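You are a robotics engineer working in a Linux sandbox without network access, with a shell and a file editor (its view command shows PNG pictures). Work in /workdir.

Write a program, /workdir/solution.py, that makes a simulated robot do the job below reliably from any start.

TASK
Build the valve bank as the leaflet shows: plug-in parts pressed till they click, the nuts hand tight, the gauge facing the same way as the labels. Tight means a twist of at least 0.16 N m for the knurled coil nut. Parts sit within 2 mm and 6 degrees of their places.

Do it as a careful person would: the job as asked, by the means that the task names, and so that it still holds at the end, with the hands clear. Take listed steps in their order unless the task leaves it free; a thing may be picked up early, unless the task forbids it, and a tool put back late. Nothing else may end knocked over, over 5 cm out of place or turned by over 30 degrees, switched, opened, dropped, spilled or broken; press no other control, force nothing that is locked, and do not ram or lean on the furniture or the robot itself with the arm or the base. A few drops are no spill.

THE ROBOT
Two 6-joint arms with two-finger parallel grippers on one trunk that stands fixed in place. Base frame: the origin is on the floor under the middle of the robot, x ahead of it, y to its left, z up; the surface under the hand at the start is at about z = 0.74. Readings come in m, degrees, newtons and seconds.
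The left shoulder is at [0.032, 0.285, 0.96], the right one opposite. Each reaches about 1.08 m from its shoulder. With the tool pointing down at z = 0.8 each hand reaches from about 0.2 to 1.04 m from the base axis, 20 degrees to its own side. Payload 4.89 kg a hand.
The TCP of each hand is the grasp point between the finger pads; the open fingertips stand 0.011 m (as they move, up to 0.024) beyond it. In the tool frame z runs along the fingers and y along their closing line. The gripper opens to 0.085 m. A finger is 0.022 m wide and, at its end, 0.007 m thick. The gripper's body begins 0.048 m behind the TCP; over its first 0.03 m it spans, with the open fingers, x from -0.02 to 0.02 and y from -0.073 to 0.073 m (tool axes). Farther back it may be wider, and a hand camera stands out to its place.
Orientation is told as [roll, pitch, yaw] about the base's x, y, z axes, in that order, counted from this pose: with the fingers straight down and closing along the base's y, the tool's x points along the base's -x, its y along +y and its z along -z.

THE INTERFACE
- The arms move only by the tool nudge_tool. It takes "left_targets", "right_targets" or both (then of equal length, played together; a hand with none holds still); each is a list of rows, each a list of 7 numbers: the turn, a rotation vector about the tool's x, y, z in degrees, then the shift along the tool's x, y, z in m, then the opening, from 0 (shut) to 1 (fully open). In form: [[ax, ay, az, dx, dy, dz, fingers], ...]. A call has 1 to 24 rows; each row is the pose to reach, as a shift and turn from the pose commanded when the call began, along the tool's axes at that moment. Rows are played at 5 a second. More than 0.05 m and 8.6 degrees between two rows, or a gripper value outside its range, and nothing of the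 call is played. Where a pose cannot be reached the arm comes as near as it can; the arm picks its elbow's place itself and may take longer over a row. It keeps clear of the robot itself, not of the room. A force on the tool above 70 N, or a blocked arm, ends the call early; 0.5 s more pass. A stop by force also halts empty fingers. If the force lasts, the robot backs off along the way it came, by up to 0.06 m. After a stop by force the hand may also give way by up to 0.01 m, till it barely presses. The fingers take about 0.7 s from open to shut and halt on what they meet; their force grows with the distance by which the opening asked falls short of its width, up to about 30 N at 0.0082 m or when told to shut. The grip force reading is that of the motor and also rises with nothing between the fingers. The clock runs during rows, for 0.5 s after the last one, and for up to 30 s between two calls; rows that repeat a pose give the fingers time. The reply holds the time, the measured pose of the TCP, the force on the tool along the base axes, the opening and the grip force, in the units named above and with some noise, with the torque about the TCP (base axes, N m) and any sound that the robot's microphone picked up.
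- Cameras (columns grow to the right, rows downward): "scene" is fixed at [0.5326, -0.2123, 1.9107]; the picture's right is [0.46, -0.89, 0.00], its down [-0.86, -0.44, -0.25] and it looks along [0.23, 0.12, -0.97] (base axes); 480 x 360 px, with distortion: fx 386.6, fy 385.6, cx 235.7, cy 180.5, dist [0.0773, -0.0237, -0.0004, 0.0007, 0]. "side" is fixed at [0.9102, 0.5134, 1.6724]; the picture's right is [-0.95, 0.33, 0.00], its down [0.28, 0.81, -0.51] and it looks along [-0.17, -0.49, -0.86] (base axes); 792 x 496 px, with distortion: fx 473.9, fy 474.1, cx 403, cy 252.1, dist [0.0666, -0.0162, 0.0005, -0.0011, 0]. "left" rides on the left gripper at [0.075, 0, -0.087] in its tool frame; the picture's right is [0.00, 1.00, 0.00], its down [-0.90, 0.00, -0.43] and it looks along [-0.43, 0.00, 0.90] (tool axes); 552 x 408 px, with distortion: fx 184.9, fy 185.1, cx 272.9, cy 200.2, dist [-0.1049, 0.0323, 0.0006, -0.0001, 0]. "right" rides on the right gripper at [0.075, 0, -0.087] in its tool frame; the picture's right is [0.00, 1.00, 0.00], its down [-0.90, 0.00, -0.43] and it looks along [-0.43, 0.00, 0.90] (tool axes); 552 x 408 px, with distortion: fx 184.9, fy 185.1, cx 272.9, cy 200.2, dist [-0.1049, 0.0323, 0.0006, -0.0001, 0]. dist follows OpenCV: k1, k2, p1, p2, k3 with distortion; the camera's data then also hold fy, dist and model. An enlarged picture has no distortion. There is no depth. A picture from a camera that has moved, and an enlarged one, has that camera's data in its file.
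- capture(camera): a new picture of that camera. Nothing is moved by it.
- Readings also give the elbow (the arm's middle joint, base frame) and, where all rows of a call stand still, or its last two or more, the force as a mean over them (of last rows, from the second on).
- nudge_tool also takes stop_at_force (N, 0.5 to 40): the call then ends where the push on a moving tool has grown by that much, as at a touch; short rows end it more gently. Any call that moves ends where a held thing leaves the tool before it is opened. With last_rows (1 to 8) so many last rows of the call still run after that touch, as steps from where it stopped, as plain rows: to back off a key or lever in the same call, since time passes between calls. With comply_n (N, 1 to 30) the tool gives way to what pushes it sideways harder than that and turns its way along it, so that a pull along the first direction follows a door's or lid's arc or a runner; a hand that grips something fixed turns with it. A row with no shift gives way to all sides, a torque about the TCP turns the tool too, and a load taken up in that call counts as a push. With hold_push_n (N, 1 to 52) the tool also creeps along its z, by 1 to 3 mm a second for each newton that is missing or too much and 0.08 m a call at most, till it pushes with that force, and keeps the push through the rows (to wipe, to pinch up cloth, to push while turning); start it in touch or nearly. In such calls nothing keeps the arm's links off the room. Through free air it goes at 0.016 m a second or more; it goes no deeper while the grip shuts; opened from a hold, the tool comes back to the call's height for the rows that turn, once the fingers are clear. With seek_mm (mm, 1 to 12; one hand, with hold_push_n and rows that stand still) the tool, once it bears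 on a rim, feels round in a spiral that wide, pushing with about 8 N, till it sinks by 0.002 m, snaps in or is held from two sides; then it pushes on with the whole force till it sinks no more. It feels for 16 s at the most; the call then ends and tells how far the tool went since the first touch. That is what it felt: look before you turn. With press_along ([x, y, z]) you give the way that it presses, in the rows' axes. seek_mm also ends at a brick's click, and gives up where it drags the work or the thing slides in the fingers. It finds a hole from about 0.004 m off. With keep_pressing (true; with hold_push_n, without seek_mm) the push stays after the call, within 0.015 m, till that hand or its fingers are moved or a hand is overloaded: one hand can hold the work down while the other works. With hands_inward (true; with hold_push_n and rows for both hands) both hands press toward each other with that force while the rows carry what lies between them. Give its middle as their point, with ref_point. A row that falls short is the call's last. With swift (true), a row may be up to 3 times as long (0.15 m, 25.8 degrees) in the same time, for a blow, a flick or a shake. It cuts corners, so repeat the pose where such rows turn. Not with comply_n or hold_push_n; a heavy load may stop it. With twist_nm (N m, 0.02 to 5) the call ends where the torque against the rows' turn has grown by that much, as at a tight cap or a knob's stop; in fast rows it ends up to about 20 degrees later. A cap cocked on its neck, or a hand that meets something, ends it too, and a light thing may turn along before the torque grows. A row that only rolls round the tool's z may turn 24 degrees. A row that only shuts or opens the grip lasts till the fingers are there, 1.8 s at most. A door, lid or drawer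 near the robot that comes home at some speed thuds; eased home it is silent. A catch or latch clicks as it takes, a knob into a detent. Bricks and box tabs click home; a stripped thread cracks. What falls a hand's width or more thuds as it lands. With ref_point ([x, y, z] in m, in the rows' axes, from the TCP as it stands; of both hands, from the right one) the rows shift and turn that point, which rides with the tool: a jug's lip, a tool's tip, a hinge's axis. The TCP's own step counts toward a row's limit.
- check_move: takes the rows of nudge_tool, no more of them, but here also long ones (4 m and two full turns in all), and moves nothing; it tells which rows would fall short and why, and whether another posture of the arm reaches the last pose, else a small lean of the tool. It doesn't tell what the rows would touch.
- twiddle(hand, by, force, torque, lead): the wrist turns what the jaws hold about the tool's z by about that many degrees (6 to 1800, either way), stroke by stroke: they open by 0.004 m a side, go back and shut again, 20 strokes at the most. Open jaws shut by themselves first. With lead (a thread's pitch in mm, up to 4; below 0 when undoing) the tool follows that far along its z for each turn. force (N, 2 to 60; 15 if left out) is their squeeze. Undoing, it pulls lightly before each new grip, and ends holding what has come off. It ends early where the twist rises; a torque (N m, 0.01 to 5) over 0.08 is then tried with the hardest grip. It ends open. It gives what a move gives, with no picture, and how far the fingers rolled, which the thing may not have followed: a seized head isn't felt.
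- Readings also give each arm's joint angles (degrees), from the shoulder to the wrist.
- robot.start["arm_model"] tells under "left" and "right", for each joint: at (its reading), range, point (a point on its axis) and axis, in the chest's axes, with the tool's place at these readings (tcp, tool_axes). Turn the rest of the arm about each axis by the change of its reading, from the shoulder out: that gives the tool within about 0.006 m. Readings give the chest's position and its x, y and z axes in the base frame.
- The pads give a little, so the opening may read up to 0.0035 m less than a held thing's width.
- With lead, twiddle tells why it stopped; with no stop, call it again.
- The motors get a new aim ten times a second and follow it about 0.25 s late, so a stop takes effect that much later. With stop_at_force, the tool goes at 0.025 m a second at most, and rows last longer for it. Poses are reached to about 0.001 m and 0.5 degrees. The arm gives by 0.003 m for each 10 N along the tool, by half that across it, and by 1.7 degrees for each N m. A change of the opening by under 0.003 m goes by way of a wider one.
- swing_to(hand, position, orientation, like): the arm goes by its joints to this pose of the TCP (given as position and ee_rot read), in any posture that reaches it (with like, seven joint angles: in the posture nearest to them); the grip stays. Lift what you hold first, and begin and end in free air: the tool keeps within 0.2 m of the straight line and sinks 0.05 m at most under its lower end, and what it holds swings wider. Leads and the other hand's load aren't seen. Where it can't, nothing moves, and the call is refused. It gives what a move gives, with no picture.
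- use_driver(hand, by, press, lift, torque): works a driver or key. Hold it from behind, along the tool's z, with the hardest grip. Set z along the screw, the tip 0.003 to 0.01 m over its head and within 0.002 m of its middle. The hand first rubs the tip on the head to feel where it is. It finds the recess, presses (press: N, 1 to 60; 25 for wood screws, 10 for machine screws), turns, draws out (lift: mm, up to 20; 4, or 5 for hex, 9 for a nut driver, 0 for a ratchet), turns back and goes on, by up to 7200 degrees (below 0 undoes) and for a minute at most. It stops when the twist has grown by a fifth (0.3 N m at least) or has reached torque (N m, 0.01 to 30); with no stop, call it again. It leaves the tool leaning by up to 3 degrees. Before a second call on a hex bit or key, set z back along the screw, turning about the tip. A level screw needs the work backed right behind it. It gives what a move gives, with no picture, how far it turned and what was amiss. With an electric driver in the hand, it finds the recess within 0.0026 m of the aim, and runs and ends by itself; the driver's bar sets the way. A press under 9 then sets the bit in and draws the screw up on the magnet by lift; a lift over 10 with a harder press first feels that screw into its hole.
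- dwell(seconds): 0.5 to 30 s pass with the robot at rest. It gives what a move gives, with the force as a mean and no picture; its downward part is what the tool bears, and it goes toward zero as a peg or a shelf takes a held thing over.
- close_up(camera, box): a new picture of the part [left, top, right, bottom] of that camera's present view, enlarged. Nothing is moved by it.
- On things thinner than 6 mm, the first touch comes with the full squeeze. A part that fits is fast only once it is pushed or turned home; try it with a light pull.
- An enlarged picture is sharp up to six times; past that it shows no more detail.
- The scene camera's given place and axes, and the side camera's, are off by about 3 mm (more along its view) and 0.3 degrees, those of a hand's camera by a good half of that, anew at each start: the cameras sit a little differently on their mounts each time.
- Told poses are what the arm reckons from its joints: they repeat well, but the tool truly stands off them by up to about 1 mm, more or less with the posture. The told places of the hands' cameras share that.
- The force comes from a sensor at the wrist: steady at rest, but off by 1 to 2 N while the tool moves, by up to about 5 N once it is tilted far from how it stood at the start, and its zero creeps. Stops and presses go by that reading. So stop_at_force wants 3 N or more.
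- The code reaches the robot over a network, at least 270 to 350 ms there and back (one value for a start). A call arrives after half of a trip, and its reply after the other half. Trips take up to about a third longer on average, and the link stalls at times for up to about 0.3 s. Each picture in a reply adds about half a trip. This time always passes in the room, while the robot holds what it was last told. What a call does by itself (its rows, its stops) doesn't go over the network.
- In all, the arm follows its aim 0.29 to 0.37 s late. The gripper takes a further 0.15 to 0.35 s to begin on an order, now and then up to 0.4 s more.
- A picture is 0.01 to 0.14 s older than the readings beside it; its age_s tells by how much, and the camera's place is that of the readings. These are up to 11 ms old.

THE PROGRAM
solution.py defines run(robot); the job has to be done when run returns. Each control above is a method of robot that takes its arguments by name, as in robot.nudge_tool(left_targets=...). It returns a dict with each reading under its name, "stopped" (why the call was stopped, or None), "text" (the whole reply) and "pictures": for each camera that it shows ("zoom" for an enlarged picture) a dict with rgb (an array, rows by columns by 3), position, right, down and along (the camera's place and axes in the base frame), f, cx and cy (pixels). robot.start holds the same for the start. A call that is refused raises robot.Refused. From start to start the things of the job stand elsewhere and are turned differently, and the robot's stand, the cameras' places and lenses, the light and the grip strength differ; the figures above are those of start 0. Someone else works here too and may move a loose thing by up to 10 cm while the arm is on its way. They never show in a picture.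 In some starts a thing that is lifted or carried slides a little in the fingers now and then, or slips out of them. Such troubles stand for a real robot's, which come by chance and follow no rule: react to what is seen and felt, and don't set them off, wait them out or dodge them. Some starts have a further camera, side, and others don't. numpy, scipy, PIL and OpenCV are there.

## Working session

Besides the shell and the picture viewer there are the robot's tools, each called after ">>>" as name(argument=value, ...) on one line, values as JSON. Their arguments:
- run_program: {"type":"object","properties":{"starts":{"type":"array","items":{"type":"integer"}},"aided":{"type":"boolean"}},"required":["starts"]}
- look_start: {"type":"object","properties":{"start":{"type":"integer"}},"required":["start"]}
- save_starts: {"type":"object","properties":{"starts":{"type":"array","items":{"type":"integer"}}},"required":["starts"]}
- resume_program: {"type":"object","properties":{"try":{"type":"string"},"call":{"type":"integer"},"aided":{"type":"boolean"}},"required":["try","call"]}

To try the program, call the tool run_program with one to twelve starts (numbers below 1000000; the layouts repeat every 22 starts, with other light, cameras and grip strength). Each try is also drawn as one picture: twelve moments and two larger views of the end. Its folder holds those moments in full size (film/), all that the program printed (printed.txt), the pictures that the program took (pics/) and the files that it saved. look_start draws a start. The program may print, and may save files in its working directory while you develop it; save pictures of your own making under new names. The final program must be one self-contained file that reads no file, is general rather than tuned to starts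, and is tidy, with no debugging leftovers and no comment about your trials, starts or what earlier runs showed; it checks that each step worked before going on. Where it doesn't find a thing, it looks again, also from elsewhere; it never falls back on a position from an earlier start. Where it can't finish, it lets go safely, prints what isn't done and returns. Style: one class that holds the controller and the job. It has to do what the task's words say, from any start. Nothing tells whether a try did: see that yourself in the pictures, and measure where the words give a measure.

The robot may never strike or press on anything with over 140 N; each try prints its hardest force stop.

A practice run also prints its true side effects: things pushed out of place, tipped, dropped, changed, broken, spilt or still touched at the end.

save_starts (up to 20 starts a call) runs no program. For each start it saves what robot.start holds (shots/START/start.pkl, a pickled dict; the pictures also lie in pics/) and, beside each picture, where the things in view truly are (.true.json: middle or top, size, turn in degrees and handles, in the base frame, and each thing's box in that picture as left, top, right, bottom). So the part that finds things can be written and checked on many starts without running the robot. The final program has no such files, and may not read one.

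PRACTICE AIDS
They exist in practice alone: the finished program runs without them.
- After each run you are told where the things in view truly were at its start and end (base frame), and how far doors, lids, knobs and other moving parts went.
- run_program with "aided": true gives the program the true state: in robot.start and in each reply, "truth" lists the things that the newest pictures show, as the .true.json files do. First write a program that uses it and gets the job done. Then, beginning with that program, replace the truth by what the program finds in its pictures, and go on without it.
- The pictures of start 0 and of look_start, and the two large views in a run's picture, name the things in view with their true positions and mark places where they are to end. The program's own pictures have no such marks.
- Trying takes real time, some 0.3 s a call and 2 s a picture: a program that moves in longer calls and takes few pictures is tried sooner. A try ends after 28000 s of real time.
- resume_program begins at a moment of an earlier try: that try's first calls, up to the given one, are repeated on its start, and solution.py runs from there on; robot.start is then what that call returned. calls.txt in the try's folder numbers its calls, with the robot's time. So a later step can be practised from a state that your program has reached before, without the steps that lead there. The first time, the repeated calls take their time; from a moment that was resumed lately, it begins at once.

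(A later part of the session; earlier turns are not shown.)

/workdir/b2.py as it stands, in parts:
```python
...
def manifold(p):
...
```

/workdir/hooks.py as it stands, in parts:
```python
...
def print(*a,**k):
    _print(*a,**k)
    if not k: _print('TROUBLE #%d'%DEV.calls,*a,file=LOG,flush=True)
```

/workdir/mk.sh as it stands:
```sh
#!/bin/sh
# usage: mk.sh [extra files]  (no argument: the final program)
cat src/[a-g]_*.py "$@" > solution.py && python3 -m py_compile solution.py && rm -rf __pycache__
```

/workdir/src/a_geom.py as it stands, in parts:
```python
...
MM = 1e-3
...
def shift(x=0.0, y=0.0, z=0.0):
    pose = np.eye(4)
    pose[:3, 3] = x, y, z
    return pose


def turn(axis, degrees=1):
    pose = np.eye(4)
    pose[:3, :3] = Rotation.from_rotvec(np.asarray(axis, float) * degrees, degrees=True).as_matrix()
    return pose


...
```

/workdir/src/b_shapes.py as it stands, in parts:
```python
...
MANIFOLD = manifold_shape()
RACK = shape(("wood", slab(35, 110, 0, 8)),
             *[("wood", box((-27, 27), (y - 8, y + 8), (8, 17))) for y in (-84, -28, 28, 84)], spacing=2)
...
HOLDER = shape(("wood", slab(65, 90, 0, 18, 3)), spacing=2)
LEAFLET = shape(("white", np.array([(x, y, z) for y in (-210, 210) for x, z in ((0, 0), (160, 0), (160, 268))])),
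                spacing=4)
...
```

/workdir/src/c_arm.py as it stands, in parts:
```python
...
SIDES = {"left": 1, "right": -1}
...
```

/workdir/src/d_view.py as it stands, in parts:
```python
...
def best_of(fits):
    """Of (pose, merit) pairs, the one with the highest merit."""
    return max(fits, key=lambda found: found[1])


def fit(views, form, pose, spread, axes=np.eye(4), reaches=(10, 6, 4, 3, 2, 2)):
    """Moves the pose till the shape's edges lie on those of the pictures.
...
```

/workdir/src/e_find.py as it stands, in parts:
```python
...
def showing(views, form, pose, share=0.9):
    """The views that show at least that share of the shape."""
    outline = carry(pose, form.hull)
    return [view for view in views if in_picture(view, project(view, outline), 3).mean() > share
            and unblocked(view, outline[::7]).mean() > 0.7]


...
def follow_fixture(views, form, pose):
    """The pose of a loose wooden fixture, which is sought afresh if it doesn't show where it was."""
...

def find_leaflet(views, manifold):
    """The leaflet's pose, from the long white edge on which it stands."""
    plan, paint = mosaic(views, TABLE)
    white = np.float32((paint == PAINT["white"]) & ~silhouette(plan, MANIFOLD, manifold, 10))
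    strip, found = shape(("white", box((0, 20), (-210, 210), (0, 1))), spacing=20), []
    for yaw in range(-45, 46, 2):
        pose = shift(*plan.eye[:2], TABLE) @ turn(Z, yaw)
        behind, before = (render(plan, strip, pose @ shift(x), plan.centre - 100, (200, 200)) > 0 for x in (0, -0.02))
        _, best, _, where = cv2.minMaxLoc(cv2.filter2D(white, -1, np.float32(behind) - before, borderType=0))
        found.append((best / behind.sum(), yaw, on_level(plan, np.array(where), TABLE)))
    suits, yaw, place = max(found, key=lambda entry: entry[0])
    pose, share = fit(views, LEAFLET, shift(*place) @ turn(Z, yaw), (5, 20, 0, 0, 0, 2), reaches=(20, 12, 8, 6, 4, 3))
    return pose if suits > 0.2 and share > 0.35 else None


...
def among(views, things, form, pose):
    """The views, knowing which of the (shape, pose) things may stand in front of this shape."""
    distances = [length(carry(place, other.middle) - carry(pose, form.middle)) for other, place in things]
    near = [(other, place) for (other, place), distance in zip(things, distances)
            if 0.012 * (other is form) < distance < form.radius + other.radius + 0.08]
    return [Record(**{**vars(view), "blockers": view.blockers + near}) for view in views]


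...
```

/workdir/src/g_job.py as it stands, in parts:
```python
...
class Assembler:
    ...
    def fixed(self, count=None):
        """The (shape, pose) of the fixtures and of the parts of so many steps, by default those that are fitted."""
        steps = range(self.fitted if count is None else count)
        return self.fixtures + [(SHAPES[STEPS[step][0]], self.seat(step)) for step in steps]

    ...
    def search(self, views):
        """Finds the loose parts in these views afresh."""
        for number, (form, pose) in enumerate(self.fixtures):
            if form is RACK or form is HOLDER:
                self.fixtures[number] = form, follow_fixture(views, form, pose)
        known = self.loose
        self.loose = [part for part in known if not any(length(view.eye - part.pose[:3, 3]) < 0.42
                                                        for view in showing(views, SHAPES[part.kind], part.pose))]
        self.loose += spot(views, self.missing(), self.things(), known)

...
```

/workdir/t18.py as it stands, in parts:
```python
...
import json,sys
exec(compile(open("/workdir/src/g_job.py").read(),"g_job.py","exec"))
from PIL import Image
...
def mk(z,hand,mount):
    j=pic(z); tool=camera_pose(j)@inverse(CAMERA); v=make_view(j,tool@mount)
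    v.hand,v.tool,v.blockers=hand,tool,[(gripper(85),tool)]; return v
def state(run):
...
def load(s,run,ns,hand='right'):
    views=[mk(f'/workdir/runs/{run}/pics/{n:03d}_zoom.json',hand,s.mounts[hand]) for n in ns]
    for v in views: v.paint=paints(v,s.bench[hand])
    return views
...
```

```bash
cd /workdir; python3 - <<'EOF'
p='src/e_find.py'; s=open(p).read()
old='''def find_leaflet(views, manifold):
'''
new='''def follow_manifold(views, things, pose):
    """The manifold's pose, which is measured afresh if several views show that it has been pushed."""
    views = among(showing(views, MANIFOLD, pose, 0.6), things, MANIFOLD, pose)
    before = fit(views, MANIFOLD, pose, (0.3, 0.3, 0, 0, 0, 0.1), reaches=(3, 2))[1]
    if len(views) < 3 or before > 0.8:
        return pose
    starts = [pose @ shift(x * MM, y * MM) for x, y in product((-6, 0, 6), (-10, 0, 10))]
    found, share = best_of(fit(views, MANIFOLD, start, (4, 4, 0, 0, 0, 1.5)) for start in starts)
    return found if share > max(before + 0.12, 0.75) else pose


def find_leaflet(views, manifold):
'''
assert old in s; open(p,'w').write(s.replace(old,new))
p='src/g_job.py'; s=open(p).read()
old='''        """Finds the loose parts in these views afresh."""
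        for number, (form, pose) in enumerate(self.fixtures):
            if form is RACK or form is HOLDER:
                self.fixtures[number] = form, follow_fixture(views, form, pose)
'''
new='''        """Finds the loose parts, and the fixtures that can slide, in these views afresh."""
        self.manifold = follow_manifold(views, self.fixed(), self.manifold)
        for number, (form, pose) in enumerate(self.fixtures):
            if form is not LEAFLET:
                self.fixtures[number] = form, self.manifold if form is MANIFOLD else follow_fixture(views, form, pose)
'''
assert old in s; open(p,'w').write(s.replace(old,new))
EOF
awk 'length>120{print FILENAME": "FNR}' src/*.py
cat > t23.py <<'EOF'
from t18 import *
np.set_printoptions(precision=4,suppress=True)
for run in sys.argv[1:]:
    steps=[int(l.split(',')[0][5:]) for l in open(f'runs/{run}/printed.txt') if l.startswith('Step')]
    s,_=state(run); base=s.manifold.copy(); truth=np.round(base[:2,3],2)
    zs=sorted(glob.glob(f'/workdir/runs/{run}/pics/*_zoom.json'))[20:]
    groups=[];cur=[]
    for z in zs:
        j=json.load(open(z))
        if 330<j['f']<375 and j['position'][2]>0.95: cur.append(z)
        else:
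            if len(cur)>=3: groups.append(cur)
            cur=[]
    for g,step in zip(groups,steps[-len(groups):] if groups else []):
        res=[]
        for hand in SIDES:
            views=[mk(z,hand,s.mounts[hand]) for z in g]; s.fitted=step-1; s.manifold=base
            near=among(showing(views,MANIFOLD,base,0.6),s.fixed(),MANIFOLD,base)
            res.append((fit(near,MANIFOLD,base,(0.3,0.3,0,0,0,0.1),reaches=(3,2))[1],len(near),hand,views))
        before,n,hand,views=max(res,key=lambda r:r[0])
        same=follow_manifold(views,s.fixed(),base) is base
        out=[]
        if n>=3:
          for d in ((4,0,0),(0,7,0),(3,-10,-3)):
            s.manifold=base@shift(d[0]*MM,d[1]*MM)@turn(Z,d[2]); r=follow_manifold(views,s.fixed(),s.manifold)
            out.append('kept' if r is s.manifold else str(((r[:2,3]-truth)*1000).round(1)))
        print(run,step,hand,n,'%.2f'%before,'same' if same else 'CHANGED',out,flush=True)
EOF
(timeout 500 python3 t23.py 035_start136 034_start126 034_start128 034_start124 035_start143 030_start111 030_start112 030_start114 030_start118 > /tmp/o1.txt 2>&1 & timeout 500 python3 t23.py 034_start125 030_start119 035_start138 030_start122 030_start113 030_start115 030_start117 030_start120 > /tmp/o2.txt 2>&1; wait); cat /tmp/o1.txt /tmp/o2.txt
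```

```text
035_start136 1 right 6 0.83 same ['[0.5 0.6]', '[0.5 0.6]', '[0.5 0.6]']
035_start136 9 left 0 0.00 same []
035_start136 11 left 0 0.00 same []
035_start136 18 left 2 0.93 same []
034_start126 5 right 1 0.86 same []
034_start126 13 right 5 0.94 same ['[-0.4 -0.1]', '[-0.3 -0.1]', '[-0.3 -0.2]']
034_start128 14 right 6 0.92 same ['[-0.7  0.2]', '[-0.7  0.2]', '[-0.7  0.2]']
034_start128 18 right 5 0.99 same ['[-1.3 -0.1]', 'kept', '[-1.3 -0.3]']
034_start124 18 left 3 0.87 same ['[-1.5 -0.4]', '[-1.5 -0.4]', '[-1.5 -0.4]']
035_start143 8 left 0 0.00 same []
030_start111 11 left 0 0.00 same []
030_start112 10 left 1 0.88 same []
030_start114 12 left 2 0.95 same []
030_start118 7 left 1 0.63 same []
030_start118 12 left 0 0.00 same []
034_start125 10 left 5 0.89 same ['[-2.5 -1.4]', '[-2.5 -1.4]', '[-2.5 -1.4]']
034_start125 14 left 0 0.00 same []
030_start119 11 left 0 0.00 same []
030_start119 12 right 5 0.89 same ['[-0.2 -1.4]', '[-0.2 -1.4]', '[-0.2 -1.4]']
030_start119 16 left 0 0.00 same []
035_start138 8 right 3 0.97 same ['[1.2 0.3]', '[1.1 0.2]', '[1.1 0.4]']
030_start122 17 right 9 0.89 same ['[-1.8 -0.1]', '[-1.8 -0.1]', '[-1.8 -0.1]']
030_start113 11 right 4 0.94 same ['kept', '[ 0.7 -0.2]', '[ 0.6 -0.3]']
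030_start115 10 left 5 0.91 same ['[-0.3 -0.9]', '[-0.3 -0.9]', '[-0.3 -0.9]']
030_start115 10 left 1 0.93 same []
030_start115 14 right 6 0.84 same ['[ 1.1 -0.9]', '[ 1.1 -0.9]', '[ 1.1 -0.9]']
```

```bash
cd /workdir; ./mk.sh; md5sum solution.py; cp -r src old/src_041; cat t6.py | head -20; timeout 200 python3 t6.py 3 2>&1 | tail -8
```

```text
3959d36e01fc23754b2d5177780c1504  solution.py
from t4 import *
PARTS=pickle.load(open('parts.pkl','rb'))
def sim(i):
    t0=time.time(); M=FIX[i][0].copy(); M[2,3]=0.768; fixed=list(zip((MANIFOLD,RACK,HOLDER,LEAFLET),(M,*FIX[i][1:])))
    parts=[loose_part(k,p) for k,p in PARTS[i]]
    area=np.array([p.pose[:3,3] for p in parts]+[T[:3,3] for _,T in fixed])
    out=''; n=0; tools={h:moved(DOWN,(0.45,0.58*SIDES[h],1.05)) for h in SIDES}
    for kind,seat in STEPS:
        s=''
        for k in range(5):
            ms=[]
            for p in [p for p in parts if p.kind==kind]:
                maps=height_maps(fixed+things_of([q for q in parts if q is not p]))
                m=plan(maps,p,seatings(kind,M@seat),stopovers(p,free_places(maps,area),M@STEPS[17][1]),tools)
                if m: ms.append(m); m.maps=maps
                if m and m.cost<1.7: break
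            if not ms:
                s+='FAIL'; p=[p for p in parts if p.kind==kind][0]; maps=height_maps(fixed+things_of([q for q in parts if q is not p]))
                def feas(stops):
                    o=set()
gasket 288 -0.5; red valve 438 -0.5; blanking block 228 -0.5; coil 360 -0.4; nut 1008 -0.4; silencer 552 0.9; coupling 552 1.1; gauge 336 0.6; 
3 [ 901. -120.] 21 15s gas:R6>6 gas:R6>6 red:R28>28s blu:R28>28 gre:L36>36 coi:R12>12 coi:R20>20 coi:L0>0 R6>6 nut:R12>12 nut:R12>12 nut:L12>12 R6>6 sil:R36>36 cou:R12>12 gau:R45>20 L39>39 
```

>>> run_program(starts=[147,148,149,150,151,152,153,154,155,156,157,158])

```text
start 147: the program ran to its end; ended at 1552 s after 715 calls; force stops 0; side effects: none; picture: runs/041_start147/film.png
truly, at the start (base frame, m): valve gasket middle [0.694, -0.205, 0.758], turned -97.0 degrees; valve gasket middle [0.687, -0.261, 0.758], turned -97.0 degrees; valve gasket middle [0.68, -0.316, 0.758], turned -97.0 degrees; valve gasket middle [0.674, -0.372, 0.758], turned -97.0 degrees; solenoid coil middle [0.698, -0.024, 0.755], turned 81.0 degrees; solenoid coil middle [0.724, -0.137, 0.755], turned -51.0 degrees; solenoid coil middle [0.981, -0.13, 0.755], turned 14.0 degrees; plug-in valve middle [0.852, 0.189, 0.773], turned -50.0 degrees; plug-in valve middle [0.979, -0.005, 0.773], turned 85.0 degrees; plug-in valve middle [0.657, 0.268, 0.773], turned -44.0 degrees; knurled coil nut middle [1.004, 0.274, 0.746], turned -130.0 degrees; knurled coil nut middle [0.758, -0.038, 0.746], turned 29.0 degrees; knurled coil nut middle [0.637, 0.034, 0.746], turned -117.0 degrees; blanking block middle [0.652, -0.484, 0.748], turned 0.0 degrees; manifold gauge middle [0.995, -0.353, 0.751],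 turned -102.0 degrees; supply coupling middle [0.774, -0.176, 0.758], turned 163.0 degrees
truly, at the end (base frame, m): valve gasket middle [0.85, -0.258, 0.77], turned -90.0 degrees; valve gasket middle [0.85, -0.199, 0.769], turned -90.0 degrees; valve gasket middle [0.85, -0.141, 0.769], turned -90.0 degrees; valve gasket middle [0.85, -0.083, 0.769], turned -90.0 degrees; solenoid coil middle [0.85, -0.199, 0.812], turned 100.0 degrees; solenoid coil middle [0.85, -0.083, 0.812], turned -36.0 degrees; solenoid coil middle [0.85, -0.141, 0.812], turned 31.0 degrees; plug-in valve middle [0.85, -0.083, 0.804], turned -90.0 degrees; plug-in valve middle [0.85, -0.141, 0.804], turned 90.0 degrees; plug-in valve middle [0.85, -0.199, 0.804], turned -90.0 degrees; knurled coil nut middle [0.85, -0.199, 0.833], turned -152.0 degrees; knurled coil nut middle [0.85, -0.141, 0.833], turned -38.0 degrees; knurled coil nut middle [0.85, -0.083, 0.833], turned -151.0 degrees; blanking block middle [0.85, -0.257, 0.779], turned 90.0 degrees; manifold gauge middle [0.871, -0.024, 0.789], turned -90.0 degrees; supply coupling middle [0.826, -0.024, 0.775], turned -151.0 degrees
Step 9, coil: the coil has slipped out of the fingers
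Step 14, nut: the nut has slipped out of the fingers
The valve bank is built.

start 148: the program ran to its end; ended at 1602 s after 710 calls; force stops 0; side effects: none; picture: runs/041_start148/film.png
truly, at the start (base frame, m): valve gasket middle [0.672, -0.085, 0.758], turned -73.0 degrees; valve gasket middle [0.689, -0.138, 0.758], turned -73.0 degrees; valve gasket middle [0.706, -0.192, 0.758], turned -73.0 degrees; valve gasket middle [0.722, -0.245, 0.758], turned -73.0 degrees; solenoid coil middle [0.682, 0.071, 0.755], turned 90.0 degrees; solenoid coil middle [0.632, 0.161, 0.755], turned -91.0 degrees; solenoid coil middle [0.759, 0.123, 0.755], turned 90.0 degrees; plug-in valve middle [0.752, 0.238, 0.773], turned -123.0 degrees; plug-in valve middle [0.987, 0.158, 0.773], turned 82.0 degrees; plug-in valve middle [0.971, 0.038, 0.773], turned -23.0 degrees; knurled coil nut middle [0.769, -0.016, 0.746], turned -154.0 degrees; knurled coil nut middle [1.071, 0.12, 0.746], turned 15.0 degrees; knurled coil nut middle [0.636, 0.271, 0.746], turned 157.0 degrees; blanking block middle [1.08, -0.479, 0.748], turned -67.0 degrees; manifold gauge middle [0.971, -0.368, 0.751], turned -19.0 degrees; supply coupling middle [0.946, -0.177, 0.758], turned -135.0 degrees
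truly, at the end (base frame, m): valve gasket middle [0.85, -0.083, 0.77], turned -90.0 degrees; valve gasket middle [0.849, -0.257, 0.77], turned 90.0 degrees; valve gasket middle [0.849, -0.199, 0.77], turned 90.0 degrees; valve gasket middle [0.85, -0.142, 0.77], turned -90.0 degrees; solenoid coil middle [0.85, -0.083, 0.812], turned 101.0 degrees; solenoid coil middle [0.849, -0.141, 0.812], turned -64.0 degrees; solenoid coil middle [0.849, -0.2, 0.812], turned 80.0 degrees; plug-in valve middle [0.85, -0.083, 0.804], turned -90.0 degrees; plug-in valve middle [0.85, -0.141, 0.804], turned 90.0 degrees; plug-in valve middle [0.849, -0.199, 0.804], turned -91.0 degrees; knurled coil nut middle [0.85, -0.083, 0.833], turned 170.0 degrees; knurled coil nut middle [0.85, -0.199, 0.833], turned 9.0 degrees; knurled coil nut middle [0.85, -0.141, 0.833], turned 75.0 degrees; blanking block middle [0.849, -0.257, 0.779], turned -90.0 degrees; manifold gauge middle [0.871, -0.024, 0.789], turned -89.0 degrees; supply coupling middle [0.826, -0.024, 0.775], turned -150.0 degrees
Step 2, gasket: the gasket has slipped out of the fingers
Step 10, coil: the coil isn't where it was
The valve bank is built.

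start 149: the program ran to its end; ended at 1450 s after 676 calls; force stops 0; side effects: none; picture: runs/041_start149/film.png
truly, at the start (base frame, m): valve gasket middle [0.652, -0.086, 0.758], turned -81.0 degrees; valve gasket middle [0.66, -0.142, 0.758], turned -81.0 degrees; valve gasket middle [0.669, -0.197, 0.758], turned -81.0 degrees; valve gasket middle [0.677, -0.252, 0.758], turned -81.0 degrees; solenoid coil middle [0.651, 0.15, 0.755], turned -144.0 degrees; solenoid coil middle [0.713, 0.212, 0.755], turned -45.0 degrees; solenoid coil middle [0.788, 0.335, 0.755], turned 126.0 degrees; plug-in valve middle [0.977, -0.175, 0.773], turned -15.0 degrees; plug-in valve middle [0.868, 0.235, 0.773], turned 46.0 degrees; plug-in valve middle [1.041, 0.196, 0.773], turned -32.0 degrees; knurled coil nut middle [0.797, 0.072, 0.746], turned 53.0 degrees; knurled coil nut middle [0.749, -0.01, 0.746], turned -166.0 degrees; knurled coil nut middle [0.674, -0.017, 0.746], turned -175.0 degrees; blanking block middle [0.661, -0.493, 0.748], turned 140.0 degrees; manifold gauge middle [0.996, -0.393, 0.751], turned 26.0 degrees; supply coupling middle [0.689, -0.436, 0.758], turned 9.0 degrees
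truly, at the end (base frame, m): valve gasket middle [0.85, -0.257, 0.77], turned -90.0 degrees; valve gasket middle [0.849, -0.141, 0.77], turned -90.0 degrees; valve gasket middle [0.85, -0.084, 0.77], turned -90.0 degrees; valve gasket middle [0.849, -0.199, 0.77], turned -90.0 degrees; solenoid coil middle [0.85, -0.084, 0.812], turned -137.0 degrees; solenoid coil middle [0.849, -0.141, 0.812], turned -30.0 degrees; solenoid coil middle [0.849, -0.199, 0.812], turned 66.0 degrees; plug-in valve middle [0.85, -0.084, 0.804], turned -91.0 degrees; plug-in valve middle [0.849, -0.142, 0.804], turned 90.0 degrees; plug-in valve middle [0.849, -0.199, 0.804], turned -91.0 degrees; knurled coil nut middle [0.849, -0.142, 0.833], turned -17.0 degrees; knurled coil nut middle [0.849, -0.199, 0.833], turned 112.0 degrees; knurled coil nut middle [0.85, -0.084, 0.833], turned 175.0 degrees; blanking block middle [0.849, -0.257, 0.779], turned -90.0 degrees; manifold gauge middle [0.871, -0.024, 0.789], turned -90.0 degrees; supply coupling middle [0.826, -0.024, 0.776], turned -30.0 degrees
Step 9, coil: the coil has slipped out of the fingers
The valve bank is built.

start 150: the program ran to its end; ended at 1758 s after 797 calls; force stops 0; side effects: none; picture: runs/041_start150/film.png
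truly, at the start (base frame, m): valve gasket middle [0.69, -0.136, 0.758], turned -90.0 degrees; valve gasket middle [0.69, -0.192, 0.758], turned -90.0 degrees; valve gasket middle [0.69, -0.248, 0.758], turned -90.0 degrees; valve gasket middle [0.69, -0.304, 0.758], turned -90.0 degrees; solenoid coil middle [0.69, 0.022, 0.755], turned -131.0 degrees; solenoid coil middle [0.746, 0.026, 0.755], turned -173.0 degrees; solenoid coil middle [0.805, 0.138, 0.755], turned 71.0 degrees; plug-in valve middle [0.684, 0.178, 0.773], turned -89.0 degrees; plug-in valve middle [1.036, 0.063, 0.773], turned 38.0 degrees; plug-in valve middle [0.883, 0.212, 0.773], turned 11.0 degrees; knurled coil nut middle [0.65, -0.05, 0.746], turned -157.0 degrees; knurled coil nut middle [0.714, -0.065, 0.746], turned 64.0 degrees; knurled coil nut middle [0.668, 0.103, 0.746], turned -107.0 degrees; blanking block middle [0.985, -0.298, 0.748], turned 95.0 degrees; manifold gauge middle [0.967, -0.195, 0.751], turned -27.0 degrees; supply coupling middle [0.662, -0.407, 0.758], turned -44.0 degrees
truly, at the end (base frame, m): valve gasket middle [0.85, -0.307, 0.77], turned -90.0 degrees; valve gasket middle [0.85, -0.249, 0.77], turned -90.0 degrees; valve gasket middle [0.85, -0.191, 0.769], turned -90.0 degrees; valve gasket middle [0.85, -0.133, 0.769], turned -90.0 degrees; solenoid coil middle [0.85, -0.191, 0.812], turned -115.0 degrees; solenoid coil middle [0.85, -0.133, 0.812], turned -162.0 degrees; solenoid coil middle [0.85, -0.249, 0.812], turned 102.0 degrees; plug-in valve middle [0.85, -0.133, 0.804], turned -91.0 degrees; plug-in valve middle [0.85, -0.191, 0.804], turned 90.0 degrees; plug-in valve middle [0.85, -0.249, 0.804], turned 90.0 degrees; knurled coil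 nut middle [0.85, -0.249, 0.833], turned 112.0 degrees; knurled coil nut middle [0.85, -0.133, 0.833], turned 52.0 degrees; knurled coil nut middle [0.85, -0.191, 0.833], turned 159.0 degrees; blanking block middle [0.85, -0.307, 0.779], turned 90.0 degrees; manifold gauge middle [0.871, -0.074, 0.789], turned -90.0 degrees; supply coupling middle [0.826, -0.074, 0.775], turned -90.0 degrees
Step 11, coil: the coil has slipped out of the fingers
Step 12, nut: the nut has slipped out of the fingers
Step 14, nut: the nut has slipped out of the fingers
Step 18, gauge: the gauge isn't where it was
The valve bank is built.

start 151: the program ran to its end; ended at 1618 s after 728 calls; force stops 0; side effects: none; picture: runs/041_start151/film.png
truly, at the start (base frame, m): valve gasket middle [0.722, -0.081, 0.758], turned -91.0 degrees; valve gasket middle [0.721, -0.137, 0.758], turned -91.0 degrees; valve gasket middle [0.721, -0.193, 0.758], turned -91.0 degrees; valve gasket middle [0.72, -0.249, 0.758], turned -91.0 degrees; solenoid coil middle [0.73, 0.147, 0.755], turned -94.0 degrees; solenoid coil middle [0.889, 0.313, 0.755], turned -124.0 degrees; solenoid coil middle [0.821, -0.18, 0.755], turned -98.0 degrees; plug-in valve middle [1.025, 0.279, 0.773], turned 142.0 degrees; plug-in valve middle [1.067, 0.125, 0.773], turned 85.0 degrees; plug-in valve middle [0.929, 0.065, 0.773], turned 42.0 degrees; knurled coil nut middle [0.789, 0.228, 0.746], turned 27.0 degrees; knurled coil nut middle [0.746, 0.079, 0.746], turned -116.0 degrees; knurled coil nut middle [0.707, 0.227, 0.746], turned 63.0 degrees; blanking block middle [0.777, -0.634, 0.748], turned 110.0 degrees; manifold gauge middle [1.029, -0.344, 0.751], turned 115.0 degrees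; supply coupling middle [0.795, -0.341, 0.758], turned 41.0 degrees
truly, at the end (base frame, m): valve gasket middle [0.899, -0.257, 0.77], turned -90.0 degrees; valve gasket middle [0.899, -0.199, 0.769], turned -91.0 degrees; valve gasket middle [0.899, -0.141, 0.769], turned -91.0 degrees; valve gasket middle [0.899, -0.083, 0.769], turned -91.0 degrees; solenoid coil middle [0.899, -0.141, 0.812], turned -82.0 degrees; solenoid coil middle [0.899, -0.199, 0.812], turned -101.0 degrees; solenoid coil middle [0.899, -0.083, 0.812], turned -56.0 degrees; plug-in valve middle [0.899, -0.083, 0.804], turned 89.0 degrees; plug-in valve middle [0.899, -0.141, 0.804], turned 89.0 degrees; plug-in valve middle [0.899, -0.199, 0.804], turned 89.0 degrees; knurled coil nut middle [0.899, -0.199, 0.833], turned -33.0 degrees; knurled coil nut middle [0.899, -0.083, 0.833], turned -115.0 degrees; knurled coil nut middle [0.899, -0.141, 0.833], turned 5.0 degrees; blanking block middle [0.899, -0.257, 0.779], turned 90.0 degrees; manifold gauge middle [0.92, -0.024, 0.789], turned -90.0 degrees; supply coupling middle [0.875, -0.024, 0.776], turned -90.0 degrees
Step 7, green valve: the green valve has slipped out of the fingers
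Step 17, coupling: the coupling has slipped out of the fingers
The valve bank is built.

start 152: the program ran to its end; ended at 1445 s after 670 calls; force stops 0; side effects: none; picture: runs/041_start152/film.png
truly, at the start (base frame, m): valve gasket middle [0.671, 0.011, 0.758], turned -89.0 degrees; valve gasket middle [0.673, -0.045, 0.758], turned -89.0 degrees; valve gasket middle [0.674, -0.101, 0.758], turned -89.0 degrees; valve gasket middle [0.675, -0.157, 0.758], turned -89.0 degrees; solenoid coil middle [0.7, 0.116, 0.755], turned -116.0 degrees; solenoid coil middle [0.749, -0.019, 0.755], turned -124.0 degrees; solenoid coil middle [0.822, 0.106, 0.755], turned 84.0 degrees; plug-in valve middle [0.876, 0.242, 0.773], turned 131.0 degrees; plug-in valve middle [0.984, 0.017, 0.773], turned -26.0 degrees; plug-in valve middle [0.643, 0.267, 0.773], turned 8.0 degrees; knurled coil nut middle [1.033, 0.241, 0.746], turned -130.0 degrees; knurled coil nut middle [0.61, 0.139, 0.746], turned -110.0 degrees; knurled coil nut middle [0.706, 0.209, 0.746], turned -55.0 degrees; blanking block middle [0.657, -0.318, 0.748], turned -53.0 degrees; manifold gauge middle [0.981, -0.252, 0.751], turned -124.0 degrees; supply coupling middle [0.963, -0.364, 0.758], turned 153.0 degrees
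truly, at the end (base frame, m): valve gasket middle [0.849, -0.208, 0.77], turned -90.0 degrees; valve gasket middle [0.85, -0.149, 0.77], turned -90.0 degrees; valve gasket middle [0.85, -0.092, 0.77], turned -90.0 degrees; valve gasket middle [0.85, -0.034, 0.769], turned -90.0 degrees; solenoid coil middle [0.849, -0.034, 0.812], turned -163.0 degrees; solenoid coil middle [0.849, -0.092, 0.812], turned -105.0 degrees; solenoid coil middle [0.849, -0.15, 0.812], turned 85.0 degrees; plug-in valve middle [0.849, -0.034, 0.804], turned 90.0 degrees; plug-in valve middle [0.849, -0.091, 0.804], turned -90.0 degrees; plug-in valve middle [0.849, -0.149, 0.804], turned -90.0 degrees; knurled coil nut middle [0.849, -0.149, 0.833], turned -146.0 degrees; knurled coil nut middle [0.849, -0.034, 0.833], turned -126.0 degrees; knurled coil nut middle [0.849, -0.091, 0.833], turned -130.0 degrees; blanking block middle [0.849, -0.207, 0.779], turned 90.0 degrees; manifold gauge middle [0.87, 0.026, 0.789], turned -90.0 degrees; supply coupling middle [0.825, 0.026, 0.776], turned 150.0 degrees
The valve bank is built.

start 153: the program ran to its end; ended at 1648 s after 752 calls; force stops 0; side effects: none; picture: runs/041_start153/film.png
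truly, at the start (base frame, m): valve gasket middle [0.682, -0.108, 0.758], turned -94.0 degrees; valve gasket middle [0.678, -0.164, 0.758], turned -94.0 degrees; valve gasket middle [0.674, -0.219, 0.758], turned -94.0 degrees; valve gasket middle [0.67, -0.275, 0.758], turned -94.0 degrees; solenoid coil middle [0.842, 0.206, 0.755], turned -172.0 degrees; solenoid coil middle [0.634, 0.002, 0.755], turned 146.0 degrees; solenoid coil middle [0.939, 0.309, 0.755], turned 94.0 degrees; plug-in valve middle [0.961, 0.047, 0.773], turned -17.0 degrees; plug-in valve middle [0.626, 0.209, 0.773], turned -29.0 degrees; plug-in valve middle [0.989, -0.11, 0.773], turned 33.0 degrees; knurled coil nut middle [0.728, -0.001, 0.746], turned 143.0 degrees; knurled coil nut middle [0.687, 0.349, 0.746], turned -112.0 degrees; knurled coil nut middle [0.702, 0.131, 0.746], turned -22.0 degrees; blanking block middle [0.994, -0.497, 0.748], turned 26.0 degrees; manifold gauge middle [0.973, -0.233, 0.751], turned 171.0 degrees; supply coupling middle [0.676, -0.503, 0.758], turned -65.0 degrees
truly, at the end (base frame, m): valve gasket middle [0.85, -0.257, 0.77], turned -90.0 degrees; valve gasket middle [0.849, -0.199, 0.77], turned -91.0 degrees; valve gasket middle [0.85, -0.141, 0.769], turned -91.0 degrees; valve gasket middle [0.85, -0.083, 0.769], turned -92.0 degrees; solenoid coil middle [0.85, -0.141, 0.812], turned 155.0 degrees; solenoid coil middle [0.85, -0.083, 0.812], turned 104.0 degrees; solenoid coil middle [0.85, -0.199, 0.812], turned 33.0 degrees; plug-in valve middle [0.85, -0.083, 0.804], turned -91.0 degrees; plug-in valve middle [0.85, -0.141, 0.804], turned -91.0 degrees; plug-in valve middle [0.85, -0.199, 0.805], turned 89.0 degrees; knurled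 coil nut middle [0.85, -0.083, 0.833], turned 127.0 degrees; knurled coil nut middle [0.85, -0.199, 0.833], turned 159.0 degrees; knurled coil nut middle [0.85, -0.141, 0.833], turned -112.0 degrees; blanking block middle [0.85, -0.257, 0.779], turned 90.0 degrees; manifold gauge middle [0.871, -0.024, 0.789], turned -90.0 degrees; supply coupling middle [0.826, -0.024, 0.776], turned -90.0 degrees
Step 11, coil: the coil isn't where it was
Step 16, silencer: the silencer has slipped out of the fingers
The valve bank is built.

start 154: the program ran to its end; ended at 1431 s after 651 calls; force stops 0; side effects: none; picture: runs/041_start154/film.png
truly, at the start (base frame, m): valve gasket middle [0.719, -0.13, 0.758], turned -95.0 degrees; valve gasket middle [0.714, -0.186, 0.758], turned -95.0 degrees; valve gasket middle [0.709, -0.242, 0.758], turned -95.0 degrees; valve gasket middle [0.704, -0.298, 0.758], turned -95.0 degrees; solenoid coil middle [0.782, 0.269, 0.755], turned 180.0 degrees; solenoid coil middle [0.841, 0.357, 0.755], turned -130.0 degrees; solenoid coil middle [0.696, 0.315, 0.755], turned -6.0 degrees; plug-in valve middle [1.053, 0.11, 0.773], turned 73.0 degrees; plug-in valve middle [0.762, 0.158, 0.773], turned -112.0 degrees; plug-in valve middle [0.91, 0.115, 0.773], turned -29.0 degrees; knurled coil nut middle [0.693, 0.196, 0.746], turned 97.0 degrees; knurled coil nut middle [0.724, -0.012, 0.746], turned 51.0 degrees; knurled coil nut middle [0.632, 0.095, 0.746], turned 91.0 degrees; blanking block middle [0.952, -0.096, 0.748], turned 97.0 degrees; manifold gauge middle [0.707, -0.507, 0.751], turned -107.0 degrees; supply coupling middle [0.706, -0.366, 0.758], turned 118.0 degrees
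truly, at the end (base frame, m): valve gasket middle [0.849, -0.257, 0.77], turned -90.0 degrees; valve gasket middle [0.85, -0.199, 0.77], turned -90.0 degrees; valve gasket middle [0.85, -0.141, 0.769], turned -90.0 degrees; valve gasket middle [0.85, -0.083, 0.769], turned -90.0 degrees; solenoid coil middle [0.849, -0.141, 0.812], turned 161.0 degrees; solenoid coil middle [0.849, -0.198, 0.812], turned -100.0 degrees; solenoid coil middle [0.85, -0.083, 0.812], turned -36.0 degrees; plug-in valve middle [0.85, -0.083, 0.804], turned 90.0 degrees; plug-in valve middle [0.85, -0.141, 0.804], turned -90.0 degrees; plug-in valve middle [0.849, -0.199, 0.804], turned -90.0 degrees; knurled coil nut middle [0.85, -0.141, 0.833], turned 16.0 degrees; knurled coil nut middle [0.849, -0.199, 0.833], turned -31.0 degrees; knurled coil nut middle [0.85, -0.083, 0.833], turned 56.0 degrees; blanking block middle [0.849, -0.257, 0.779], turned 90.0 degrees; manifold gauge middle [0.871, -0.024, 0.789], turned -91.0 degrees; supply coupling middle [0.826, -0.024, 0.775], turned -149.0 degrees
The valve bank is built.

start 155: the program ran to its end; ended at 1684 s after 778 calls; force stops 0; side effects: none; picture: runs/041_start155/film.png
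truly, at the start (base frame, m): valve gasket middle [0.75, -0.037, 0.758], turned -102.0 degrees; valve gasket middle [0.738, -0.092, 0.758], turned -102.0 degrees; valve gasket middle [0.726, -0.146, 0.758], turned -102.0 degrees; valve gasket middle [0.714, -0.201, 0.758], turned -102.0 degrees; solenoid coil middle [0.794, 0.399, 0.755], turned -48.0 degrees; solenoid coil middle [0.725, 0.421, 0.755], turned -12.0 degrees; solenoid coil middle [0.723, 0.034, 0.755], turned 99.0 degrees; plug-in valve middle [1.004, 0.068, 0.773], turned 166.0 degrees; plug-in valve middle [0.917, 0.185, 0.773], turned 4.0 degrees; plug-in valve middle [0.768, 0.295, 0.773], turned 46.0 degrees; knurled coil nut middle [0.844, 0.228, 0.746], turned -12.0 degrees; knurled coil nut middle [1.068, 0.272, 0.746], turned -8.0 degrees; knurled coil nut middle [0.867, 0.323, 0.746], turned 5.0 degrees; blanking block middle [0.738, -0.373, 0.748], turned -139.0 degrees; manifold gauge middle [0.709, -0.291, 0.751], turned 150.0 degrees; supply coupling middle [1.048, -0.348, 0.758], turned 135.0 degrees
truly, at the end (base frame, m): valve gasket middle [0.9, -0.207, 0.77], turned -90.0 degrees; valve gasket middle [0.899, -0.149, 0.77], turned -91.0 degrees; valve gasket middle [0.9, -0.091, 0.769], turned -91.0 degrees; valve gasket middle [0.9, -0.033, 0.769], turned -91.0 degrees; solenoid coil middle [0.9, -0.091, 0.812], turned -66.0 degrees; solenoid coil middle [0.9, -0.149, 0.812], turned 12.0 degrees; solenoid coil middle [0.899, -0.033, 0.812], turned 51.0 degrees; plug-in valve middle [0.9, -0.033, 0.804], turned 89.0 degrees; plug-in valve middle [0.9, -0.091, 0.804], turned 89.0 degrees; plug-in valve middle [0.9, -0.149, 0.804], turned 89.0 degrees; knurled coil nut middle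 [0.9, -0.091, 0.833], turned 7.0 degrees; knurled coil nut middle [0.9, -0.149, 0.833], turned -7.0 degrees; knurled coil nut middle [0.9, -0.033, 0.833], turned -7.0 degrees; blanking block middle [0.9, -0.207, 0.779], turned -90.0 degrees; manifold gauge middle [0.921, 0.026, 0.789], turned -90.0 degrees; supply coupling middle [0.875, 0.026, 0.776], turned 143.0 degrees
The valve bank is built.

start 156: the program ran to its end; ended at 1589 s after 741 calls; force stops 0; side effects: none; picture: runs/041_start156/film.png
truly, at the start (base frame, m): valve gasket middle [0.701, 0.01, 0.758], turned -77.0 degrees; valve gasket middle [0.714, -0.044, 0.758], turned -77.0 degrees; valve gasket middle [0.727, -0.099, 0.758], turned -77.0 degrees; valve gasket middle [0.739, -0.153, 0.758], turned -77.0 degrees; solenoid coil middle [0.837, 0.369, 0.755], turned 16.0 degrees; solenoid coil middle [0.793, 0.161, 0.755], turned 95.0 degrees; solenoid coil middle [0.729, 0.237, 0.755], turned 37.0 degrees; plug-in valve middle [0.817, 0.009, 0.773], turned 12.0 degrees; plug-in valve middle [1.003, 0.09, 0.773], turned 52.0 degrees; plug-in valve middle [0.894, 0.28, 0.773], turned -172.0 degrees; knurled coil nut middle [0.789, 0.26, 0.746], turned -44.0 degrees; knurled coil nut middle [0.696, 0.322, 0.746], turned -176.0 degrees; knurled coil nut middle [0.956, 0.218, 0.746], turned -110.0 degrees; blanking block middle [0.734, -0.235, 0.748], turned -26.0 degrees; manifold gauge middle [0.689, -0.416, 0.751], turned 180.0 degrees; supply coupling middle [0.762, -0.465, 0.758], turned 174.0 degrees
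truly, at the end (base frame, m): valve gasket middle [0.899, -0.207, 0.77], turned -89.0 degrees; valve gasket middle [0.9, -0.149, 0.77], turned -90.0 degrees; valve gasket middle [0.9, -0.034, 0.769], turned -90.0 degrees; valve gasket middle [0.9, -0.091, 0.77], turned -90.0 degrees; solenoid coil middle [0.9, -0.149, 0.812], turned 44.0 degrees; solenoid coil middle [0.9, -0.091, 0.812], turned 113.0 degrees; solenoid coil middle [0.9, -0.034, 0.812], turned -8.0 degrees; plug-in valve middle [0.9, -0.033, 0.804], turned -91.0 degrees; plug-in valve middle [0.9, -0.091, 0.804], turned 90.0 degrees; plug-in valve middle [0.9, -0.149, 0.804], turned -91.0 degrees; knurled coil nut middle [0.9, -0.091, 0.833], turned -69.0 degrees; knurled coil nut middle [0.9, -0.033, 0.833], turned 174.0 degrees; knurled coil nut middle [0.9, -0.149, 0.833], turned -110.0 degrees; blanking block middle [0.9, -0.207, 0.779], turned 90.0 degrees; manifold gauge middle [0.921, 0.026, 0.789], turned -91.0 degrees; supply coupling middle [0.876, 0.026, 0.776], turned 153.0 degrees
Step 10, coil: the coil isn't where it was
The valve bank is built.

start 157: the program ran to its end; ended at 1848 s after 852 calls; force stops 0; side effects: none; picture: runs/041_start157/film.png
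truly, at the start (base frame, m): valve gasket middle [0.751, -0.046, 0.758], turned -82.0 degrees; valve gasket middle [0.759, -0.101, 0.758], turned -82.0 degrees; valve gasket middle [0.766, -0.157, 0.758], turned -82.0 degrees; valve gasket middle [0.774, -0.212, 0.758], turned -82.0 degrees; solenoid coil middle [0.788, 0.225, 0.755], turned -2.0 degrees; solenoid coil middle [0.902, 0.269, 0.755], turned -74.0 degrees; solenoid coil middle [0.817, 0.106, 0.755], turned 101.0 degrees; plug-in valve middle [1.021, -0.107, 0.773], turned 168.0 degrees; plug-in valve middle [0.676, 0.327, 0.773], turned -4.0 degrees; plug-in valve middle [1.003, 0.139, 0.773], turned -92.0 degrees; knurled coil nut middle [0.98, 0.34, 0.746], turned 178.0 degrees; knurled coil nut middle [0.699, 0.105, 0.746], turned -45.0 degrees; knurled coil nut middle [0.673, 0.033, 0.746], turned 13.0 degrees; blanking block middle [0.746, -0.429, 0.748], turned -92.0 degrees; manifold gauge middle [0.714, -0.406, 0.757], turned -139.0 degrees; supply coupling middle [0.783, -0.485, 0.758], turned 47.0 degrees
truly, at the end (base frame, m): valve gasket middle [0.899, -0.207, 0.77], turned -90.0 degrees; valve gasket middle [0.899, -0.15, 0.77], turned -90.0 degrees; valve gasket middle [0.899, -0.033, 0.769], turned -91.0 degrees; valve gasket middle [0.899, -0.092, 0.769], turned -90.0 degrees; solenoid coil middle [0.899, -0.091, 0.812], turned 23.0 degrees; solenoid coil middle [0.899, -0.15, 0.812], turned -45.0 degrees; solenoid coil middle [0.899, -0.034, 0.812], turned 57.0 degrees; plug-in valve middle [0.9, -0.033, 0.804], turned 89.0 degrees; plug-in valve middle [0.899, -0.091, 0.804], turned -91.0 degrees; plug-in valve middle [0.899, -0.149, 0.804], turned -91.0 degrees; knurled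 coil nut middle [0.899, -0.15, 0.833], turned -175.0 degrees; knurled coil nut middle [0.9, -0.033, 0.833], turned -22.0 degrees; knurled coil nut middle [0.899, -0.091, 0.833], turned -22.0 degrees; blanking block middle [0.899, -0.207, 0.779], turned 90.0 degrees; manifold gauge middle [0.921, 0.026, 0.789], turned -90.0 degrees; supply coupling middle [0.876, 0.026, 0.776], turned 31.0 degrees
Step 12, nut: the nut doesn't go home
The valve bank is built.

start 158: the program ran to its end; ended at 1446 s after 677 calls; force stops 0; side effects: none; picture: runs/041_start158/film.png
truly, at the start (base frame, m): valve gasket middle [0.713, -0.107, 0.758], turned -88.0 degrees; valve gasket middle [0.715, -0.163, 0.758], turned -88.0 degrees; valve gasket middle [0.718, -0.219, 0.758], turned -88.0 degrees; valve gasket middle [0.72, -0.275, 0.758], turned -88.0 degrees; solenoid coil middle [0.983, 0.318, 0.755], turned -127.0 degrees; solenoid coil middle [0.845, 0.154, 0.755], turned 24.0 degrees; solenoid coil middle [0.982, -0.127, 0.755], turned -5.0 degrees; plug-in valve middle [0.657, 0.041, 0.773], turned -102.0 degrees; plug-in valve middle [0.645, 0.247, 0.773], turned -41.0 degrees; plug-in valve middle [0.92, 0.075, 0.773], turned 21.0 degrees; knurled coil nut middle [0.711, 0.294, 0.746], turned 106.0 degrees; knurled coil nut middle [0.839, 0.101, 0.746], turned 96.0 degrees; knurled coil nut middle [0.644, -0.029, 0.746], turned -37.0 degrees; blanking block middle [0.717, -0.396, 0.748], turned -147.0 degrees; manifold gauge middle [0.825, -0.409, 0.751], turned 80.0 degrees; supply coupling middle [0.648, -0.191, 0.758], turned -158.0 degrees
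truly, at the end (base frame, m): valve gasket middle [0.85, -0.258, 0.77], turned -90.0 degrees; valve gasket middle [0.849, -0.199, 0.769], turned -90.0 degrees; valve gasket middle [0.85, -0.142, 0.769], turned -90.0 degrees; valve gasket middle [0.85, -0.084, 0.769], turned -90.0 degrees; solenoid coil middle [0.85, -0.083, 0.812], turned -158.0 degrees; solenoid coil middle [0.85, -0.141, 0.812], turned 55.0 degrees; solenoid coil middle [0.85, -0.199, 0.812], turned -5.0 degrees; plug-in valve middle [0.85, -0.083, 0.804], turned -90.0 degrees; plug-in valve middle [0.85, -0.141, 0.804], turned -90.0 degrees; plug-in valve middle [0.85, -0.199, 0.804], turned 90.0 degrees; knurled coil nut middle [0.85, -0.199, 0.833], turned 13.0 degrees; knurled coil nut middle [0.85, -0.141, 0.833], turned 46.0 degrees; knurled coil nut middle [0.85, -0.083, 0.833], turned -69.0 degrees; blanking block middle [0.85, -0.257, 0.779], turned -90.0 degrees; manifold gauge middle [0.871, -0.024, 0.789], turned -90.0 degrees; supply coupling middle [0.826, -0.024, 0.775], turned 150.0 degrees
The valve bank is built.
```

```bash
cd /workdir; cat t20.py; python3 t20.py 041 147:0.85,-0.17 148:0.85,-0.17 149:0.85,-0.17 150:0.85,-0.22 151:0.9,-0.17 152:0.85,-0.12 153:0.85,-0.17 154:0.85,-0.17 155:0.9,-0.12 156:0.9,-0.12 157:0.9,-0.12 158:0.85,-0.17
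```

```text
"""t20.py RUN: the last picture of each try that shows both silencer seats, and the last picture of all"""
from t18 import *
import re
run=sys.argv[1]; A=[];B=[]
G={int(a.split(':')[0]):[float(x) for x in a.split(':')[1].split(',')] for a in sys.argv[2:]}
for n,(gx,gy) in G.items():
    d=f'/workdir/runs/{run}_start{n}'; M=shift(gx,gy,0.768); zs=sorted(glob.glob(d+'/pics/*_zoom.json'),key=lambda z:int(z.split('/')[-1].split('_')[0]))
    for z in zs[::-1]:
        j=json.load(open(z)); v=Record(pose=camera_pose(j),focal=np.full(2,j['f']),centre=np.array([j['cx'],j['cy']]),size=np.array([552,408]))
        pts=np.array([carry(M,np.array([x*MM,y*MM,h])) for x,y in PORTS[:2] for h in (0,0.03)])
        if in_picture(v,project(v,pts),15).all() and ((pts-v.pose[:3,3])@v.pose[:3,2]).min()>0.03: break
    for L,f in ((A,z),(B,zs[-2])):
        im=cv2.resize(cv2.imread(f[:-4]+'png'),(480,355),interpolation=cv2.INTER_AREA); cv2.putText(im,f'{n} #'+f.split('/')[-1][:3],(5,22),0,0.7,(0,255,255),2); L.append(im)
tile(A,4,'/tmp/sil.png'); tile(B,4,'/tmp/last.png')
```

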